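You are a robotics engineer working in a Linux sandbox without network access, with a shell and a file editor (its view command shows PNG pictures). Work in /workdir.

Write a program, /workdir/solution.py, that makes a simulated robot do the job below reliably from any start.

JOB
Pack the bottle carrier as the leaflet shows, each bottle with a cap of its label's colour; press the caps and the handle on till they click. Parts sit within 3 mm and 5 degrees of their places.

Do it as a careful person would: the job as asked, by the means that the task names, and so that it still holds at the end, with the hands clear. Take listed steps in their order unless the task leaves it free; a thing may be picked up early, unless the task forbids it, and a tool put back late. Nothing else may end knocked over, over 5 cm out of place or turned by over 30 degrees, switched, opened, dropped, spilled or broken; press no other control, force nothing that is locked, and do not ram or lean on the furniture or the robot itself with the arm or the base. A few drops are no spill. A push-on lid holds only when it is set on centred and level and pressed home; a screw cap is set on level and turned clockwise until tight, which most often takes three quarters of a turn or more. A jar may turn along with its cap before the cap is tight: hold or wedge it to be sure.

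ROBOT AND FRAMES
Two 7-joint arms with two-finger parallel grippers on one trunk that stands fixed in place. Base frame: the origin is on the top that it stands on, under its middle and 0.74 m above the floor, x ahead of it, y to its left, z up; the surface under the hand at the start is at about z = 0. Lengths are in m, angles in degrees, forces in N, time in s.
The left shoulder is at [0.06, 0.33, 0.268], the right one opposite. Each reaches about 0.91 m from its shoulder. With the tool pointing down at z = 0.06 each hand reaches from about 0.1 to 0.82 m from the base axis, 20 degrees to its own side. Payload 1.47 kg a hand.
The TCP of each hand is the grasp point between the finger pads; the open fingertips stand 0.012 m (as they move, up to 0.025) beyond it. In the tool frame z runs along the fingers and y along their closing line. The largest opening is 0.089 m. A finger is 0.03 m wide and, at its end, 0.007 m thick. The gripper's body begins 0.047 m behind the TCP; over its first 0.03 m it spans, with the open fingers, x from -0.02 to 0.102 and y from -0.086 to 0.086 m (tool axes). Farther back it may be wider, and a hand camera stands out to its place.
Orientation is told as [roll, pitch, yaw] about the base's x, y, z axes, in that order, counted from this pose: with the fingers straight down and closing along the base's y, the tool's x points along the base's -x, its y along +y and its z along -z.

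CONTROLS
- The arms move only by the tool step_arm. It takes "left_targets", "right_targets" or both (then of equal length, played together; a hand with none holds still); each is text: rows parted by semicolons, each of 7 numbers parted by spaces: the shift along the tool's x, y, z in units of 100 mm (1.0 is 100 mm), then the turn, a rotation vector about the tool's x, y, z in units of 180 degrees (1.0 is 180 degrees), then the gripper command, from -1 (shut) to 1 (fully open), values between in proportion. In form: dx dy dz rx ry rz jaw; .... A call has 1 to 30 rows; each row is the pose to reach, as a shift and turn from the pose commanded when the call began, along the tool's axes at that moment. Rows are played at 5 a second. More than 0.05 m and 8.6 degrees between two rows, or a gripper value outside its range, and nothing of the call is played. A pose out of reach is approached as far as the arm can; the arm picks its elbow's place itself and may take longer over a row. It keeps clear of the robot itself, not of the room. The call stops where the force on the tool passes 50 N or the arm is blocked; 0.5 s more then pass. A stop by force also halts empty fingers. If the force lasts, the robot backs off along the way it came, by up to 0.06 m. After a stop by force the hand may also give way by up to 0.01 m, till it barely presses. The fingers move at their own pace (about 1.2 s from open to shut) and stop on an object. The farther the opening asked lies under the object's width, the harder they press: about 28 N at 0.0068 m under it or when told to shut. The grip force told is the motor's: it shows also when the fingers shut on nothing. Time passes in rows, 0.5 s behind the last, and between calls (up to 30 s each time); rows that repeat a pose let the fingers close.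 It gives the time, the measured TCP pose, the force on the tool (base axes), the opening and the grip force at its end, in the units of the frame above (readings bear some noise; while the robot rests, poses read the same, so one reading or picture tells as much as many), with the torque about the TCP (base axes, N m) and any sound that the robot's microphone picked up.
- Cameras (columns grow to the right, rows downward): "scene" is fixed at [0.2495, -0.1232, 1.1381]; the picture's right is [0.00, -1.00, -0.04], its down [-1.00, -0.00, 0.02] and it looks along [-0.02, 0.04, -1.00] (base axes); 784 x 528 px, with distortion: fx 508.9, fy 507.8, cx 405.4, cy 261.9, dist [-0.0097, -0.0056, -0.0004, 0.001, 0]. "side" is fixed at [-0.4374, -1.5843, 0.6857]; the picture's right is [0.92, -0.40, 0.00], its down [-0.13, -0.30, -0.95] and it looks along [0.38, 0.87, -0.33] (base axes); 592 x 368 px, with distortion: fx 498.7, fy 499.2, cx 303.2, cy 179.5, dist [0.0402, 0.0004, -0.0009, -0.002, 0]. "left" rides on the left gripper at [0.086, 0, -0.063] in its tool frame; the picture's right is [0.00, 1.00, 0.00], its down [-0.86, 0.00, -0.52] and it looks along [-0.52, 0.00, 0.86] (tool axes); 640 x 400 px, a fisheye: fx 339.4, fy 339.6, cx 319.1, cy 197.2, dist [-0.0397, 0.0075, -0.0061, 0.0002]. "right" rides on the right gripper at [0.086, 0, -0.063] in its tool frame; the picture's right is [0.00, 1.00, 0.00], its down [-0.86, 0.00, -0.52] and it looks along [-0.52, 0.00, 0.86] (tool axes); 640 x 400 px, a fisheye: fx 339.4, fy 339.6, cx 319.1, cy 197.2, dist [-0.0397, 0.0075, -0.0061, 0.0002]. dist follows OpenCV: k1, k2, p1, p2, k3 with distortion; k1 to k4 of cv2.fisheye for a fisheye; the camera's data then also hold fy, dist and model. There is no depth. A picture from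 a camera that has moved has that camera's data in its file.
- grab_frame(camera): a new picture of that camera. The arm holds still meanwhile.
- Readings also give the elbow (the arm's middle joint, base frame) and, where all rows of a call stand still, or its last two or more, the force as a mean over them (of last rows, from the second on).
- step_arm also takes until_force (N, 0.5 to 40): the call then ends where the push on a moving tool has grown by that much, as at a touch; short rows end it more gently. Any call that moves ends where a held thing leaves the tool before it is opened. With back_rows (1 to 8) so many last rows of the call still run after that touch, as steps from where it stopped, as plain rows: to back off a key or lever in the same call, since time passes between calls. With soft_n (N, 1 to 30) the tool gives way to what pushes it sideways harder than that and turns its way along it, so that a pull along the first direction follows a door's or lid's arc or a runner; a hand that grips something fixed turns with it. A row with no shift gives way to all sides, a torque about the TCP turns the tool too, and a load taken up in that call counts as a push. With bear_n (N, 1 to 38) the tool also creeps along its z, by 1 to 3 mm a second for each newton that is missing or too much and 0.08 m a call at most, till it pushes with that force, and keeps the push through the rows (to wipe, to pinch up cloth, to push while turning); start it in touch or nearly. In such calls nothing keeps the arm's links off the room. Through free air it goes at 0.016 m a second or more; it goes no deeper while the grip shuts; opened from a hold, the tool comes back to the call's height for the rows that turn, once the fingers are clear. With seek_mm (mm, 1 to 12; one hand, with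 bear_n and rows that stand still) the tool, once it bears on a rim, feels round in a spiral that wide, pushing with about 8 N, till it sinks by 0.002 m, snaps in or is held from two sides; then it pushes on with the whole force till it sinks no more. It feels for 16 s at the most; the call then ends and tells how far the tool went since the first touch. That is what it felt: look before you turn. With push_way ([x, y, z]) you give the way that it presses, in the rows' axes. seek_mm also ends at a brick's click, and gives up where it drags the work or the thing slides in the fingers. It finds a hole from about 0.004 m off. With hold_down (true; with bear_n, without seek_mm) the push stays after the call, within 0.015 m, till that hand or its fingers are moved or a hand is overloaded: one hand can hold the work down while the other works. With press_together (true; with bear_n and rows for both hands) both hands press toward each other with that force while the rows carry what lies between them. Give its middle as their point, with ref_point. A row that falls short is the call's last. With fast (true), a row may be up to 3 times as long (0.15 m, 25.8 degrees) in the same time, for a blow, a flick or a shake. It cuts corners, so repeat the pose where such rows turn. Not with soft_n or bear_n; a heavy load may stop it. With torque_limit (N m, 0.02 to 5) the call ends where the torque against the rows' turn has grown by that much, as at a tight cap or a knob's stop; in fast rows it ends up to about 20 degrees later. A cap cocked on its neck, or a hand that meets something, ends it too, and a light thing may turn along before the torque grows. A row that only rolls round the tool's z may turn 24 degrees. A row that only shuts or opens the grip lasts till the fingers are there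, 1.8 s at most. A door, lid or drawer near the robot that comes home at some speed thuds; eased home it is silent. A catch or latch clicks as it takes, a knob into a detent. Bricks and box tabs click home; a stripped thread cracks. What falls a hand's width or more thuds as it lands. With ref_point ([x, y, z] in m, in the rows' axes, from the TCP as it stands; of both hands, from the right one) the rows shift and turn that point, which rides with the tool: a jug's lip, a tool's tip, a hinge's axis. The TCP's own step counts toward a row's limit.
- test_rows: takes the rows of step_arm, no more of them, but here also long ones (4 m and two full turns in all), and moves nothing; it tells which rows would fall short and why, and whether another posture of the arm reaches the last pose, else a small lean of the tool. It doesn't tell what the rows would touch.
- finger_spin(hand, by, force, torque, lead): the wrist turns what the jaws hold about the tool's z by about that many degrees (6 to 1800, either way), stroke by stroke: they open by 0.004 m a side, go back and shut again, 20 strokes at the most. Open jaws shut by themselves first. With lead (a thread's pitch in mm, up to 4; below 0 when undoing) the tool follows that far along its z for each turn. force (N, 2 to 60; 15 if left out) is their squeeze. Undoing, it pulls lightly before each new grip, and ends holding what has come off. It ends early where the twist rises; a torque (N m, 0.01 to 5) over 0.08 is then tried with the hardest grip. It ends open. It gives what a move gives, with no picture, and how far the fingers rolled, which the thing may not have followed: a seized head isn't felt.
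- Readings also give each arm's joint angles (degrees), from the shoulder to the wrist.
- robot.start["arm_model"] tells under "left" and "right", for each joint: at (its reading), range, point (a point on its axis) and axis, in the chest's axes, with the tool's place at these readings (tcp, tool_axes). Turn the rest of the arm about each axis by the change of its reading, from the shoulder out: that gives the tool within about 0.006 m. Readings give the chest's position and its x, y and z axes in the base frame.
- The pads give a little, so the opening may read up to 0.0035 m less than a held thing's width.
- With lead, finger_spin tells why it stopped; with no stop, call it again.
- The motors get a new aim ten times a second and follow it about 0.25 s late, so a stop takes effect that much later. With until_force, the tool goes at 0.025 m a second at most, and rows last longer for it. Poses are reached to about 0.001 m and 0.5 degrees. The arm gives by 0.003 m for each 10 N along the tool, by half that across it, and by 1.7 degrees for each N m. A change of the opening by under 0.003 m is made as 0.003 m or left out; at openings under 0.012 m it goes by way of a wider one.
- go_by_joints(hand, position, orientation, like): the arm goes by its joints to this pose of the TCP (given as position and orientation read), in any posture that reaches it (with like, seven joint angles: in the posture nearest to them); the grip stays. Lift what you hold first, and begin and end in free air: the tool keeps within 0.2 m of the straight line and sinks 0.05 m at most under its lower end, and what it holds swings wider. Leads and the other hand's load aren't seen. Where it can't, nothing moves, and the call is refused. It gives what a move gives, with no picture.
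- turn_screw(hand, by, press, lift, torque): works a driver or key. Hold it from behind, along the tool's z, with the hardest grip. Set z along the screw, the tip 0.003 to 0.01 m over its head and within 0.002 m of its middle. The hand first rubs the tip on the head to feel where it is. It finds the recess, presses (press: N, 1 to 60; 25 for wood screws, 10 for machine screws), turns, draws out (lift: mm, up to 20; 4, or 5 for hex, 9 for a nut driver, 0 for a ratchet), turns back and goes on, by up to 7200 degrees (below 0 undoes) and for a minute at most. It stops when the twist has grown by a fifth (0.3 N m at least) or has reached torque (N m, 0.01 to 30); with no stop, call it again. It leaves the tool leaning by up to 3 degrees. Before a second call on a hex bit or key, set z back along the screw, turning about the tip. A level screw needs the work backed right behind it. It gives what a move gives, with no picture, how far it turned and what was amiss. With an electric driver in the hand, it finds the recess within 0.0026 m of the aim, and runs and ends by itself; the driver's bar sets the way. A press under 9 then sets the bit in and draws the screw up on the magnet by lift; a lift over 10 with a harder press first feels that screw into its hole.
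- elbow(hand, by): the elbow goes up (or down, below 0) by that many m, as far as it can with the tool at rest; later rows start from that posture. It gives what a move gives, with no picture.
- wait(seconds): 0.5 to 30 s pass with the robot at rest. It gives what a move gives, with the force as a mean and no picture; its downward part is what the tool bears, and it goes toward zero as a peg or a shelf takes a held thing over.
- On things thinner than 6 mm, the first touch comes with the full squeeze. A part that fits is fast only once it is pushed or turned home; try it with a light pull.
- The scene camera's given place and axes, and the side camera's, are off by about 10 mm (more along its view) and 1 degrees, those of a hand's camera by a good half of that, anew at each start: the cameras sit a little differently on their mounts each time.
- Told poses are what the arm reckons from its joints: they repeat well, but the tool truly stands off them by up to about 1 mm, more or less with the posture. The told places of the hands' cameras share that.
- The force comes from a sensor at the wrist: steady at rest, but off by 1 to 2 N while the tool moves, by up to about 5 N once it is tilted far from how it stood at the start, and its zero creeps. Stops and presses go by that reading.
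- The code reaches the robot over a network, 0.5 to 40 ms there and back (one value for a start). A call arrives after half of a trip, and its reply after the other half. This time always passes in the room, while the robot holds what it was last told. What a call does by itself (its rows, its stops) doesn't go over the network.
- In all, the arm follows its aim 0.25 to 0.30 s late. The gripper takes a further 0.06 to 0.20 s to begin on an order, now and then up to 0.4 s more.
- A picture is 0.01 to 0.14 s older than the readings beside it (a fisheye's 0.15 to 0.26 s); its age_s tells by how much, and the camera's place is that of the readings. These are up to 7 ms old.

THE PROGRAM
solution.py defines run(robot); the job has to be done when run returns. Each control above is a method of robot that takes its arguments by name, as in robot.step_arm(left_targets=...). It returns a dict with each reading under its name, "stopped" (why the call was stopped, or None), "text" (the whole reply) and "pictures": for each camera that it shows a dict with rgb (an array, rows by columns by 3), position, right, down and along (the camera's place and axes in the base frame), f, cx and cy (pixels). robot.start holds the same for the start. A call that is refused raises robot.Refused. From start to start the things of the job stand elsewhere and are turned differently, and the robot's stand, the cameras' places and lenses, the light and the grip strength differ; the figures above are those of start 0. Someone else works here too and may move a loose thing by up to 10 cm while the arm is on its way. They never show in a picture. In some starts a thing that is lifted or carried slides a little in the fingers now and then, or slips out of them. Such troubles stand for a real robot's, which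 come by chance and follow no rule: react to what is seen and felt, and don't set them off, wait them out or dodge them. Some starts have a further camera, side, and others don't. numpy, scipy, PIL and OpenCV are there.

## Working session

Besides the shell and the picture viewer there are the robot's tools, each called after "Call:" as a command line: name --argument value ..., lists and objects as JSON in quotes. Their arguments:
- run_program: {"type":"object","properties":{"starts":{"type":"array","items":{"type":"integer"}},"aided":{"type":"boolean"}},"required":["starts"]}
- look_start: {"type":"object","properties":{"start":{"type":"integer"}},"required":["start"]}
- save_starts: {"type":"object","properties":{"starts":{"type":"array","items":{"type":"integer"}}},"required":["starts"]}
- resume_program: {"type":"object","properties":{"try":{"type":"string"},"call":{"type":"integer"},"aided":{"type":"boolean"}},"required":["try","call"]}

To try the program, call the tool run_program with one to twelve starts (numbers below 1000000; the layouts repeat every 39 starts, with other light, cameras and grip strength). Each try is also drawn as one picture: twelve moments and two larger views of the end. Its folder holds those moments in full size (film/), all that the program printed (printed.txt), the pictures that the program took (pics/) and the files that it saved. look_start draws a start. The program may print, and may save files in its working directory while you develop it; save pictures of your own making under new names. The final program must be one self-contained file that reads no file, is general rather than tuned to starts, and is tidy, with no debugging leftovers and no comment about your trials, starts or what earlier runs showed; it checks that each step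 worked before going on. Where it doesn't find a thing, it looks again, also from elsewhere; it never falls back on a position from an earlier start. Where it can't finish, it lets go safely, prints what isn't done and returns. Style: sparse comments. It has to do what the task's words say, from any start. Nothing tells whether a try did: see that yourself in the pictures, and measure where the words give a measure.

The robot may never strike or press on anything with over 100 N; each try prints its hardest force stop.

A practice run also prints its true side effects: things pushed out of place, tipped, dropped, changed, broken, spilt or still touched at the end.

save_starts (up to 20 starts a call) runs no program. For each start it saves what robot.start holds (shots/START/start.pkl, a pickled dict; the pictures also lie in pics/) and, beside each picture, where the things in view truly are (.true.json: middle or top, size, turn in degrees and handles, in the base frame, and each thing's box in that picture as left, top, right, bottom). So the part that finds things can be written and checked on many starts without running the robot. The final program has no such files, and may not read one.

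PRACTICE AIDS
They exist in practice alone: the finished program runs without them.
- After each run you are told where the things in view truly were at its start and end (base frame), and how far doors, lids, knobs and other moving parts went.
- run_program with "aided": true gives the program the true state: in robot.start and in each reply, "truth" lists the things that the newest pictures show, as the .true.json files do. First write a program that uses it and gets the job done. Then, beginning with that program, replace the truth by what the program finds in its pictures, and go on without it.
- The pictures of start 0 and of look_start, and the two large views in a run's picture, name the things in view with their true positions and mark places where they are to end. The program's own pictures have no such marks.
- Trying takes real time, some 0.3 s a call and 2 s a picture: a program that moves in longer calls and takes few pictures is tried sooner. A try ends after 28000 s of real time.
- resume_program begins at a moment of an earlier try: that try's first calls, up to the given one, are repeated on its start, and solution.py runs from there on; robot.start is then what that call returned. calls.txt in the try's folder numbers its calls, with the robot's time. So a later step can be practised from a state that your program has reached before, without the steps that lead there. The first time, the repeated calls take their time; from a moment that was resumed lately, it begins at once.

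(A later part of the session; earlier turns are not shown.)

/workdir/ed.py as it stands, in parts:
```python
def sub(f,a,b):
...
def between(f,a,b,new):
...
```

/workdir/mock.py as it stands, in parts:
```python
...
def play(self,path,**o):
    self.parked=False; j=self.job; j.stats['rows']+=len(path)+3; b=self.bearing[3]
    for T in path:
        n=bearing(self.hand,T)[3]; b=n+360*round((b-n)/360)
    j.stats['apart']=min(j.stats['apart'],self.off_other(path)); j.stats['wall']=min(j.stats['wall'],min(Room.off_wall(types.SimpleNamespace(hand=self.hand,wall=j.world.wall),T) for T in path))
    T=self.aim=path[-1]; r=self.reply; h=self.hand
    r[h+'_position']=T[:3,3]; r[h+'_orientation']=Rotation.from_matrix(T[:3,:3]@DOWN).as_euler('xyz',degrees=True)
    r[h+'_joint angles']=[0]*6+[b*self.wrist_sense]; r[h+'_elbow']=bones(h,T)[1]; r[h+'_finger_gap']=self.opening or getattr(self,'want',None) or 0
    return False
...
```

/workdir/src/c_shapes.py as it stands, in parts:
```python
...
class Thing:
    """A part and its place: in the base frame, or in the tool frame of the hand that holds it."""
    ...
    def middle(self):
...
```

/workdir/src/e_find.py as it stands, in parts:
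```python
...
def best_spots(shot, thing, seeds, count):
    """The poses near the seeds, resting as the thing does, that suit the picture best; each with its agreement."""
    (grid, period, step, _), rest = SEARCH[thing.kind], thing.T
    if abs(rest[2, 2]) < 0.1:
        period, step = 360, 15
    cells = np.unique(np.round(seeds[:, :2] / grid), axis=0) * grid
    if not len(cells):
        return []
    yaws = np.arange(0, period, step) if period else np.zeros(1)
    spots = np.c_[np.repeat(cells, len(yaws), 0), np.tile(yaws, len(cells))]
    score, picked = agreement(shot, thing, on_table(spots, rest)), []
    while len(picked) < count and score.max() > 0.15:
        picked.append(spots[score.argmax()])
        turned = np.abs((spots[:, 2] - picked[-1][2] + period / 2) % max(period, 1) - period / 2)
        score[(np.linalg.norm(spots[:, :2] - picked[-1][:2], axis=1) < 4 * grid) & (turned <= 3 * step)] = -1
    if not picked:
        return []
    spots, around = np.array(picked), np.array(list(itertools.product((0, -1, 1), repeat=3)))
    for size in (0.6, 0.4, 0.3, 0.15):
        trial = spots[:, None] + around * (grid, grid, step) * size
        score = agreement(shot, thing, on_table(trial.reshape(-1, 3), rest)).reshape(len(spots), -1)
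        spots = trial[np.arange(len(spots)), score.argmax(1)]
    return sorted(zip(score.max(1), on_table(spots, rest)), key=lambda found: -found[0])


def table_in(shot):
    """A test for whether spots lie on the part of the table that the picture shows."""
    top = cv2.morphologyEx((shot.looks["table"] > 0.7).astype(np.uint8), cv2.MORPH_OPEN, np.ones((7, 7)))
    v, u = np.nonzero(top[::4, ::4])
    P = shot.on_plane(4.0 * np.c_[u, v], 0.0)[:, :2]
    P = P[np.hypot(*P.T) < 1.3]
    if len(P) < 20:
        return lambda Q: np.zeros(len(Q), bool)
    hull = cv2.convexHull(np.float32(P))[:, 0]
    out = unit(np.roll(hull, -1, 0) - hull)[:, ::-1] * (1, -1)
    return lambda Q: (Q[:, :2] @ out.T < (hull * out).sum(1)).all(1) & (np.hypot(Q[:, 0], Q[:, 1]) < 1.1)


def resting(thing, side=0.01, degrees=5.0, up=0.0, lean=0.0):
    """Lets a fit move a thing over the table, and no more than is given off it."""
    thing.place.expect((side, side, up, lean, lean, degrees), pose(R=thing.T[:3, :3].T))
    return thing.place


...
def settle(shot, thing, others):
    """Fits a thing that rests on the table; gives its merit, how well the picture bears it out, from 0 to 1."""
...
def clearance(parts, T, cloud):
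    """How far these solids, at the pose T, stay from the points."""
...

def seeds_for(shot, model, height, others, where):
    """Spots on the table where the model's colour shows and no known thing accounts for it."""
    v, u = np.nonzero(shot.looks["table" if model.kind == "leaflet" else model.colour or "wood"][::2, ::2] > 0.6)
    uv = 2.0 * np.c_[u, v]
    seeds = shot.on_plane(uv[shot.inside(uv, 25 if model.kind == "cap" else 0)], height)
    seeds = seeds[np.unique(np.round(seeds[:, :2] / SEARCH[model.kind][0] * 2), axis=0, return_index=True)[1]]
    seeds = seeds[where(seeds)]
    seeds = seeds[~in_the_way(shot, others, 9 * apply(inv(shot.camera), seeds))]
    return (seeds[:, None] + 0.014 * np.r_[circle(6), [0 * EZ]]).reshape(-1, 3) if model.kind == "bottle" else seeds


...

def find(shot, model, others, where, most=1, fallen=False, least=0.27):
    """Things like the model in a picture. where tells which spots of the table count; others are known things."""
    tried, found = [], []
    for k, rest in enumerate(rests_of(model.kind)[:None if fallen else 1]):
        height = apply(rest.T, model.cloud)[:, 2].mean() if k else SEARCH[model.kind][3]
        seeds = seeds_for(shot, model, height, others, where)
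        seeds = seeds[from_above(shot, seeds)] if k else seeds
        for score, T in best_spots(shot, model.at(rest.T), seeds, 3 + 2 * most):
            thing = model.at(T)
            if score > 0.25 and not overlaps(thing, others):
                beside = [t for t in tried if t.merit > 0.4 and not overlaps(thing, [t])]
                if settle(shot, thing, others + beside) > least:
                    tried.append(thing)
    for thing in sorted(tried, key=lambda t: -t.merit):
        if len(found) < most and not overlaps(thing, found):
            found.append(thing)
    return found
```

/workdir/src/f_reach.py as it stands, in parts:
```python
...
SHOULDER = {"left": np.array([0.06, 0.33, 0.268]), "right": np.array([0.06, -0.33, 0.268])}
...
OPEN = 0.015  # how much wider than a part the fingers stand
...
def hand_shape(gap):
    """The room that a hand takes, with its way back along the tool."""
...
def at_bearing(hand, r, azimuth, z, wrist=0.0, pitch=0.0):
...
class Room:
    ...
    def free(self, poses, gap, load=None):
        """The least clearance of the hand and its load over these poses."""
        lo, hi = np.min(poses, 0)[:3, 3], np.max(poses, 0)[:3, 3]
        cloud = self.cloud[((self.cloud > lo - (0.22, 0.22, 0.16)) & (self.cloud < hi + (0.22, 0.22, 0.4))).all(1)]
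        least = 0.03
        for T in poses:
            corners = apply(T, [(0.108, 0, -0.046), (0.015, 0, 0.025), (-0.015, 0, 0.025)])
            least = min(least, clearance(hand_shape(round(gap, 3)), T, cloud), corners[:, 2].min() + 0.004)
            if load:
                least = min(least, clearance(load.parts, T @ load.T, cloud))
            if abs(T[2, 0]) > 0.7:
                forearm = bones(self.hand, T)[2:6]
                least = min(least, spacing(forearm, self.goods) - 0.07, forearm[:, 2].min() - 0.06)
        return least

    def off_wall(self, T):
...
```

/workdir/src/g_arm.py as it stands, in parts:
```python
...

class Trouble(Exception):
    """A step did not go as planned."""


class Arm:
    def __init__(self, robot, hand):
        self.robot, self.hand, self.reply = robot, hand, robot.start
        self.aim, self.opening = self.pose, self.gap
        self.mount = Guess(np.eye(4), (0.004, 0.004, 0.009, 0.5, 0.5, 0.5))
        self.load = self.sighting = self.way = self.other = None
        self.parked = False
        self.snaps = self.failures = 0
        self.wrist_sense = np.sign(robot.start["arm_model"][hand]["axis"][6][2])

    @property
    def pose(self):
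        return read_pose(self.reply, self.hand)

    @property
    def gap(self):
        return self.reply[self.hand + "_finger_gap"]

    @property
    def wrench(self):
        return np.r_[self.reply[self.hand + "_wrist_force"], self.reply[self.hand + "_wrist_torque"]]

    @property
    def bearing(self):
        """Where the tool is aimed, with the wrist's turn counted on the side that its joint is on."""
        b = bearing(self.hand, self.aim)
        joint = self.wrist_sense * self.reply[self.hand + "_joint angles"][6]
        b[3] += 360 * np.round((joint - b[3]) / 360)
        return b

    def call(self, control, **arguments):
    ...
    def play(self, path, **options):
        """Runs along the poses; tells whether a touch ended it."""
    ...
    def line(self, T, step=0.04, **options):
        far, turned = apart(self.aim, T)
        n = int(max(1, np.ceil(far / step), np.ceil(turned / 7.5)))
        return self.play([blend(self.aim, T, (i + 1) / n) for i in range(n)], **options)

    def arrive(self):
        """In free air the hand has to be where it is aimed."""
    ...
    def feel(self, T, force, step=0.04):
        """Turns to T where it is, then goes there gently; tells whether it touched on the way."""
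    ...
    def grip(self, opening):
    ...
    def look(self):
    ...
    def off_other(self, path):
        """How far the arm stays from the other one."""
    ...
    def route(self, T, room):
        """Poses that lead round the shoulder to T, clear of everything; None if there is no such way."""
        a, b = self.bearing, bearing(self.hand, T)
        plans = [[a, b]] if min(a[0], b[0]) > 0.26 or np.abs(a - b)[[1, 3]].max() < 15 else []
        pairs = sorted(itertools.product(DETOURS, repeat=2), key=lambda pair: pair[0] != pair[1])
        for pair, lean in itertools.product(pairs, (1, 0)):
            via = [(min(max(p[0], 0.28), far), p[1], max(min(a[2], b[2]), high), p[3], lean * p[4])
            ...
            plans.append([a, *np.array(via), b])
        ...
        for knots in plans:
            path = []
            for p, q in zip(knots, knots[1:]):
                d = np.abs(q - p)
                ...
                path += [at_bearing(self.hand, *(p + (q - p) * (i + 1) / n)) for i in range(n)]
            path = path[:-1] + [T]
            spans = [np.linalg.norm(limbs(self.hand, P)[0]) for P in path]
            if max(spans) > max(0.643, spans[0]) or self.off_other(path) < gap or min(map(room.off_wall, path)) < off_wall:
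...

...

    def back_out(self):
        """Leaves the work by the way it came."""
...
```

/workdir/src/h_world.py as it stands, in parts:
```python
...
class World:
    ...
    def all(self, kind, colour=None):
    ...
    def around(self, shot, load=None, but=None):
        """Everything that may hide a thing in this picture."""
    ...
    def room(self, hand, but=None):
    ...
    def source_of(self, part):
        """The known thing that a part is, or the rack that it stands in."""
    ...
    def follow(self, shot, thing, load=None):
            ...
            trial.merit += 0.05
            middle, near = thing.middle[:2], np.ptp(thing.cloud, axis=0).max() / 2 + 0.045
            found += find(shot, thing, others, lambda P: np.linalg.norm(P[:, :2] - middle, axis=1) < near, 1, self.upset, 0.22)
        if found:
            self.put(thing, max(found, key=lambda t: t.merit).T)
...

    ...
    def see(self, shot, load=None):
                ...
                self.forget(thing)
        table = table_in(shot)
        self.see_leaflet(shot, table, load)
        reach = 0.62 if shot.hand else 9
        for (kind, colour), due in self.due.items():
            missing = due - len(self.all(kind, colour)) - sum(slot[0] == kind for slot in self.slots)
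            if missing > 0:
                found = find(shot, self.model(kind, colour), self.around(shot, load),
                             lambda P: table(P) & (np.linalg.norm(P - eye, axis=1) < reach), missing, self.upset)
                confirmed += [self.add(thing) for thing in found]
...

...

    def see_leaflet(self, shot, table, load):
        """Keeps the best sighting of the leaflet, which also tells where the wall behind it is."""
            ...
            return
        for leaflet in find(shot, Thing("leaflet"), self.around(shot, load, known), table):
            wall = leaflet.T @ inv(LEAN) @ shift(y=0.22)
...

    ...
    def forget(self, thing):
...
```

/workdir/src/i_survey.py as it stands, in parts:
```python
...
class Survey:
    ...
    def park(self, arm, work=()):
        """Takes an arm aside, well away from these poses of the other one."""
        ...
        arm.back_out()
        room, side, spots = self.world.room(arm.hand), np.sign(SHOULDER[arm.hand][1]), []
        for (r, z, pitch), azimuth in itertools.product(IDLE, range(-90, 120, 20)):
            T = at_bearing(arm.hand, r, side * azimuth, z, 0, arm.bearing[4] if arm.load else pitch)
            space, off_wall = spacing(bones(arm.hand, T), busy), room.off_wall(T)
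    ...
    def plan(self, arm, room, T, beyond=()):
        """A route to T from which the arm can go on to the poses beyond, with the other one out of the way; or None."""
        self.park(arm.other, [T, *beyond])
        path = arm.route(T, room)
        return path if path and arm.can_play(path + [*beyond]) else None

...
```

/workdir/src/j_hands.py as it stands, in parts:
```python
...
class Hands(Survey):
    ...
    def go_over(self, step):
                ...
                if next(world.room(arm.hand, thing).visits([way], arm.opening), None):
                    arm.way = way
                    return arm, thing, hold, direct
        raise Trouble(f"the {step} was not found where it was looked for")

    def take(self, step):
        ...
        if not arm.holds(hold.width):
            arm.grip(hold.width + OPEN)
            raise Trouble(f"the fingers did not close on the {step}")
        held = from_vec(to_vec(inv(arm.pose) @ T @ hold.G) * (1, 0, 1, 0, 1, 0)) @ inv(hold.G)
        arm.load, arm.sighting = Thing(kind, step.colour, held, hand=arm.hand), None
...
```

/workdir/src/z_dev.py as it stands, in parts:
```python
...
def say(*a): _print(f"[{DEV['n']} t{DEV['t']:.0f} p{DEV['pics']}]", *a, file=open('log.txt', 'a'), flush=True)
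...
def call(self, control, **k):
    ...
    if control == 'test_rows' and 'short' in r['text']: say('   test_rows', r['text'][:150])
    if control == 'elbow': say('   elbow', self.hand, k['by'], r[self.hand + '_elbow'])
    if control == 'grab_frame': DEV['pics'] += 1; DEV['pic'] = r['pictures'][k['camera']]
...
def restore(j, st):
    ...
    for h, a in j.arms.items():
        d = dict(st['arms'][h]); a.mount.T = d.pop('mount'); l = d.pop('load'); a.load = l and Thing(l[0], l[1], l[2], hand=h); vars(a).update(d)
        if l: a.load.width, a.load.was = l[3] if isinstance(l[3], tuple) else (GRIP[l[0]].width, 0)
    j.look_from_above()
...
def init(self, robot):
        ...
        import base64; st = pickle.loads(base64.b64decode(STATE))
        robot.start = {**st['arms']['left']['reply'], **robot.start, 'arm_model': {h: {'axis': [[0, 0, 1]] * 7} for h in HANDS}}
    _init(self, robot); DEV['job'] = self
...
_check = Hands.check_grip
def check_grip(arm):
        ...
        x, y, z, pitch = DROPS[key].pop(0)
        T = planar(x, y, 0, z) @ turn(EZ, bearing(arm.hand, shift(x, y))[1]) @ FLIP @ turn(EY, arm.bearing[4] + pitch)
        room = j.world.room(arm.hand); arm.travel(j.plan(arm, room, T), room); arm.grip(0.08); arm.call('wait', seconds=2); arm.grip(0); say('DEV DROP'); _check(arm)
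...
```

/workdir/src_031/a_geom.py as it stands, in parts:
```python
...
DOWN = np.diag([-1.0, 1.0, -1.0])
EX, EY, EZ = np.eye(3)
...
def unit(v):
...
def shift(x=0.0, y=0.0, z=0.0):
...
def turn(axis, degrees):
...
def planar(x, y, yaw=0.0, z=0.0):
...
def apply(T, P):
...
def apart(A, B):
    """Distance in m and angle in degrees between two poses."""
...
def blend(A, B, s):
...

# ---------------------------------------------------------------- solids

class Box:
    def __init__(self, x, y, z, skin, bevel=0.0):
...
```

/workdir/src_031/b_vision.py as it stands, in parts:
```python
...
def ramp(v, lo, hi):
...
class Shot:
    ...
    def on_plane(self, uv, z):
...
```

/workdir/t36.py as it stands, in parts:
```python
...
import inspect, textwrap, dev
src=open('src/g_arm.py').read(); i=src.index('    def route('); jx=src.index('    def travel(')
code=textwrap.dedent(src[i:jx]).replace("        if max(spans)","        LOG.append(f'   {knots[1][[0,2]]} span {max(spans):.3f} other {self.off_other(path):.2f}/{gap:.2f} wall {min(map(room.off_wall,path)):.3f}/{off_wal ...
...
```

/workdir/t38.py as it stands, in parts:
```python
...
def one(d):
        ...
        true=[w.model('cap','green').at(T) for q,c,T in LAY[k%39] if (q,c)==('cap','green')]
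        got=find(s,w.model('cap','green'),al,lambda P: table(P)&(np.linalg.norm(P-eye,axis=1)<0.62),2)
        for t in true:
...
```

```bash
cd /workdir && cat > e.py <<'EOF'
from ed import *
# table hull test inside find
between('e_find.py','def table_in(shot):','def resting(','''@functools.lru_cache(4)
def table_in(shot):
    """A test for whether spots lie on the part of the table that the picture shows."""
    top = cv2.morphologyEx((shot.looks["table"] > 0.7).astype(np.uint8), cv2.MORPH_OPEN, np.ones((7, 7)))
    v, u = np.nonzero(top[::4, ::4])
    P = shot.on_plane(4.0 * np.c_[u, v], 0.0)[:, :2]
    P = P[np.hypot(*P.T) < 1.3]
    if len(P) < 20:
        return lambda Q: np.zeros(len(Q), bool)
    hull = cv2.convexHull(np.float32(P))[:, 0]
    out = unit(np.roll(hull, -1, 0) - hull)[:, ::-1] * (1, -1)
    return lambda Q: (Q[:, :2] @ out.T < (hull * out).sum(1)).all(1) & (np.hypot(Q[:, 0], Q[:, 1]) < 1.1)


''')
sub('e_find.py','    seeds = seeds[where(seeds)]\n','    seeds = seeds[table_in(shot)(seeds) & (np.linalg.norm(seeds - near[0], axis=1) < near[1])]\n')
sub('e_find.py','def seeds_for(shot, model, height, others, where):','def seeds_for(shot, model, height, others, near):')
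sub('e_find.py','''def find(shot, model, others, where, most=1, fallen=False, least=0.27):
    """Things like the model in a picture. where tells which spots of the table count; others are known things."""''','''def find(shot, model, others, near, most=1, fallen=False, least=0.27):
    """Things like the model in a picture, within near (a point and a distance); others are known things."""''')
sub('e_find.py','seeds_for(shot, model, height, others, where)\n','seeds_for(shot, model, height, others, near)\n')
sub('e_find.py','if settle(shot, thing, others + beside) > least:','if settle(shot, thing, others + beside) > least and table_in(shot)(thing.T[None, :3, 3])[0]:')
sub('e_find.py','period, step = 360, 15','period, step = 360, step or 15')
sub('h_world.py','''            middle, near = thing.middle[:2], np.ptp(thing.cloud, axis=0).max() / 2 + 0.045
            found += find(shot, thing, others, lambda P: np.linalg.norm(P[:, :2] - middle, axis=1) < near, 1, self.upset, 0.22)
''','''            near = thing.middle, np.ptp(thing.cloud, axis=0).max() / 2 + 0.05
            found += find(shot, thing, others, near, 1, self.upset, 0.22)
''')
sub('h_world.py','''        table = table_in(shot)
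        self.see_leaflet(shot, table, load)
        reach = 0.62 if shot.hand else 9
''','''        self.see_leaflet(shot, load)
        near = eye, 0.62 if shot.hand else np.inf
''')
sub('h_world.py','''self.around(shot, load),
                             lambda P: table(P) & (np.linalg.norm(P - eye, axis=1) < reach), missing, self.upset)''','''self.around(shot, load), near, missing, self.upset)''')
sub('h_world.py','def see_leaflet(self, shot, table, load):','def see_leaflet(self, shot, load):')
sub('h_world.py','self.around(shot, load, known), table):','self.around(shot, load, known), (0, np.inf)):')
sub('j_hands.py','''            arm.grip(hold.width + OPEN)
            raise Trouble(f"the fingers did not close''','''            arm.grip(hold.width + OPEN)
            world.forget(world.source_of(thing))
            raise Trouble(f"the fingers did not close''')
# posture
sub('g_arm.py','''        self.wrist_sense = np.sign(robot.start["arm_model"][hand]["axis"][6][2])
''','''        self.sense = np.sign(np.array(robot.start["arm_model"][hand]["axis"])[:, 2])
''')
sub('g_arm.py','''        joint = self.wrist_sense * self.reply[self.hand + "_joint angles"][6]
        b[3] += 360 * np.round((joint - b[3]) / 360)
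''','''        b[3] += 360 * np.round((self.sense[6] * self.joints[6] - b[3]) / 360)
''')
sub('g_arm.py','''    @property
    def wrench(self):''','''    @property
    def joints(self):
        return np.array(self.reply[self.hand + "_joint angles"])

    @property
    def wrench(self):''')
sub('g_arm.py','''        far, turned = apart(self.aim, T)
        n = int(max(1, np.ceil(far / step), np.ceil(turned / 7.5)))
        return self.play([blend(self.aim, T, (i + 1) / n) for i in range(n)], **options)
''','''        return self.play(straight(self.aim, T, step), **options)
''')
sub('g_arm.py','''class Trouble(Exception):''','''def straight(A, B, step=0.04):
    far, turned = apart(A, B)
    n = int(max(1, np.ceil(far / step), np.ceil(turned / 7.5)))
    return [blend(A, B, (i + 1) / n) for i in range(n)]


class Trouble(Exception):''')
sub('g_arm.py','''            path = []
            for p, q in zip(knots''','''            path = straight(self.aim, at_bearing(self.hand, *a))[:-1]
            for p, q in zip(knots''')
sub('g_arm.py','''            path = path[:-1] + [T]
''','''            path = path[:-1] + straight(at_bearing(self.hand, *b), T)
''')
sub('g_arm.py','''    def back_out(self):''','''    def untwist(self, room):
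        """Passing a straight shoulder or wrist can leave the arm in a mirrored posture with little range; undoes that."""
        if np.abs(self.joints[[2, 4]]).max() < 95:
            return

        def cost(azimuth):
            T = at_bearing(self.hand, 0.36, azimuth, 0.42)
            return abs(azimuth - self.bearing[1]) / 200 + ramp(room.off_wall(T), 0.15, -0.05) + ramp(self.off_other([T]), 0.3, 0.1)

        azimuth = min(range(-90, 91, 15), key=cost)
        T = at_bearing(self.hand, 0.36, azimuth, 0.42)
        self.line(shift(z=max(0.38 - self.aim[2, 3], 0)) @ self.aim)
        self.reply = self.call("go_by_joints", hand=self.hand, position=T[:3, 3].tolist(), orientation=angles_of(T),
                               like=[float(self.sense[0] * azimuth), -25, 0, 110, 0, 80, 0])
        self.aim = T
        self.arrive()

    def back_out(self):''')
sub('a_geom.py','''

# ---------------------------------------------------------------- solids''','''

def angles_of(T):
    return Rotation.from_matrix(T[:3, :3] @ DOWN).as_euler("xyz", degrees=True).tolist()


# ---------------------------------------------------------------- solids''')
sub('i_survey.py','''        self.park(arm.other, [T, *beyond])
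''','''        self.park(arm.other, [T, *beyond])
        arm.untwist(room)
''')
sub('i_survey.py','''np.sign(SHOULDER[arm.hand][1]), []
''','''np.sign(SHOULDER[arm.hand][1]), []
        arm.untwist(room)
''')
sub('f_reach.py','''            corners = apply(T, [(0.108, 0, -0.046), (0.015, 0, 0.025), (-0.015, 0, 0.025)])
            least = min(least, clearance(hand_shape(round(gap, 3)), T, cloud), corners[:, 2].min() + 0.004)
''','''            lowest = min(apply(T, box.mid)[2] - np.abs(T[2, :3]) @ box.half for box in hand)
            least = min(least, clearance(hand, T, cloud), lowest + 0.004)
''')
sub('f_reach.py','        least = 0.03\n','        least, hand = 0.03, hand_shape(round(gap, 3))\n')
sub('z_dev.py',"{'axis': [[0, 0, 1]] * 7}","{'axis': [[0, 0, 1]] * 7}")
sub('z_dev.py',"""a.load = l and Thing(l[0], l[1], l[2], hand=h); vars(a).update(d)""","""a.load = l and Thing(l[0], l[1], l[2], hand=h); vars(a).update(d)
        if 'wrist_sense' in d: a.sense = np.array([-1 if h == 'left' else 1] * 6 + [d['wrist_sense']])""")
sub('z_dev.py',"""    if control == 'elbow':""","""    if control == 'go_by_joints': say('   UNTWIST', self.hand, self.joints, r[self.hand + '_joint angles'], r['stopped'])
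    if control == 'elbow':""")
sub('z_dev.py',"""        T = planar(x, y, 0, z) @""","""        if x is None:
            arm.line(shift(z=z - arm.aim[2, 3]) @ arm.aim @ turn(EY, pitch)); arm.grip(0.03); arm.call('wait', seconds=2); arm.grip(0); say('DEV DROP'); _check(arm)
        T = planar(x, y, 0, z) @""")
sub('j_hands.py','''                    arm.way = way
                    arm.feel(shift(z=0.012)''','''                    arm.way = way
                    arm.look()  # dev
                    arm.feel(shift(z=0.012)''')
EOF
python e.py; sed -i 's/b\*self.wrist_sense/b*self.sense[6]/' mock.py; sed -i 's/lambda P: table(P)&(np.linalg.norm(P-eye,axis=1)<0.62)/(eye,0.62)/' t38.py; export OMP_NUM_THREADS=1; python mock.py 0 33; python t26.py | sed 's/np.float64//g' | cut -c1-260; python t45.py
```

```text
 0 ok rows 2571 wall 0.038 apart 0.17 27s r30 r0 r0 r0 r0 l0 l-20 l0 l0 r0 r-10 r-20 r-30 r0 r-30 r0
33 ok rows 2591 wall -0.024 apart 0.19 29s l10 l-10 l0 l-20 l-30 l-10 l-20 l0 l-10 l-20 l-30 l-10 l-20 l0 l-10 r30
Counter({(True, 'cap'): 223, (True, 'bottle'): 200, (False, 'cap'): 178, (False, 'bottle'): 165, (False, 'leaflet'): 71, (False, 'rack'): 64, (False, 'carrier'): 53, (False, 'handle'): 46, (True, 'carrier'): 38, (True, 'rack'): 37, (True, 'leaflet'): 34, (True
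(3, 'right', 'green cap', (0.3103285890940155), (0.4969069602053137))
(11, 'right', 'red cap', (0.3875204138730475), (0.5019551753670168))
(15, 'scene', 'green cap', (0.604413329165136), (0.43995179333112))
(18, 'scene', 'blue bottle', (0.05123024952109648), (0.41418604452740265))
(37, 'right', 'carrier', (0.11444967693939871), (0.49261312767365545))
(38, 'scene', 'green cap', (0.5976759244337504), (0.3962211483379819))
6 0.9 [('green bottle', 1, array([460., 239.,  21.]), 52, 0.67)]
19 0.4 [('green bottle', 1, array([459., 238.,  21.]), 51, 0.69)]
20 0.3 [('green bottle', 1, array([434., 205.,  21.]), -128, 0.72)]
59 0.5 [('green bottle', 1, array([460., 240.,  21.]), 52, 0.51)]
70 0.9 [('green bottle', 1, array([460., 239.,  21.]), 52, 0.67)]
91 0.5 [('green bottle', 1, array([460., 239.,  21.]), 51, 0.49)]
30 0.3 [('green bottle', 0, array([409., 180.,  57.]), -173, 0.3)]
14 0.5 [('green bottle', 0, array([409., 180.,  57.]), 172, 0.39)]
```

```bash
cd /workdir; ls; wc -l src/*.py; cat build.sh
```

```text
__pycache__
ba0.py
build.sh
cam.py
chk.py
dev.py
e.py
ed.py
ex1.py
ex2.py
ex3.py
ex4.py
ex5.py
ex6.py
ex7.py
ex8.py
ex9.py
exb2.py
exbase.py
lay.pkl
leaf.pkl
leaf_left.pkl
leaf_scene.pkl
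lg.sh
lg2.sh
m13.npy
m13.pkl
mock.out
mock.py
mont.py
o1.txt
o2.txt
pics
rect.py
runs
sh.py
shots
slides.py
solution.py
src
src_031
start0
t1.pkl
t1.py
t10.py
t11.py
t12.py
t13.py
t14.py
t15.py
t16.py
t17.py
t18.py
t19.py
t2.py
t20.py
t21.py
t22.py
t23.py
t24.py
t25.py
t26.py
t27.py
t28.py
t29.py
t3.py
t30.py
t31.py
t32.py
t33.py
t34.py
t35.py
t36.py
t37.py
t38.py
t39.py
t4.py
t40.py
t41.py
t42.py
t43.py
t44.py
t45.py
t46.py
t5.py
t6.py
t7.py
t8.py
t9.py
v
   231 src/a_geom.py
   125 src/b_vision.py
   175 src/c_shapes.py
   145 src/d_fit.py
   169 src/e_find.py
   176 src/f_reach.py
   208 src/g_arm.py
   152 src/h_world.py
   163 src/i_survey.py
   172 src/j_hands.py
   324 src/k_job.py
   116 src/z_dev.py
  2156 total
#!/bin/bash
cd /workdir
if [ "$1" = final ]; then cat src/[a-y]_*.py | grep -v '# dev$' > solution.py; else cat src/[a-z]_*.py > solution.py; fi
if [ -n "$1" ] && [ "$1" != final ]; then echo "STATE = '$(base64 -w0 $1)'" >> solution.py; fi
[ -n "$DROPS" ] && echo "DROPS = $DROPS" >> solution.py
python -m py_compile solution.py && python chk.py; wc -l solution.py
```

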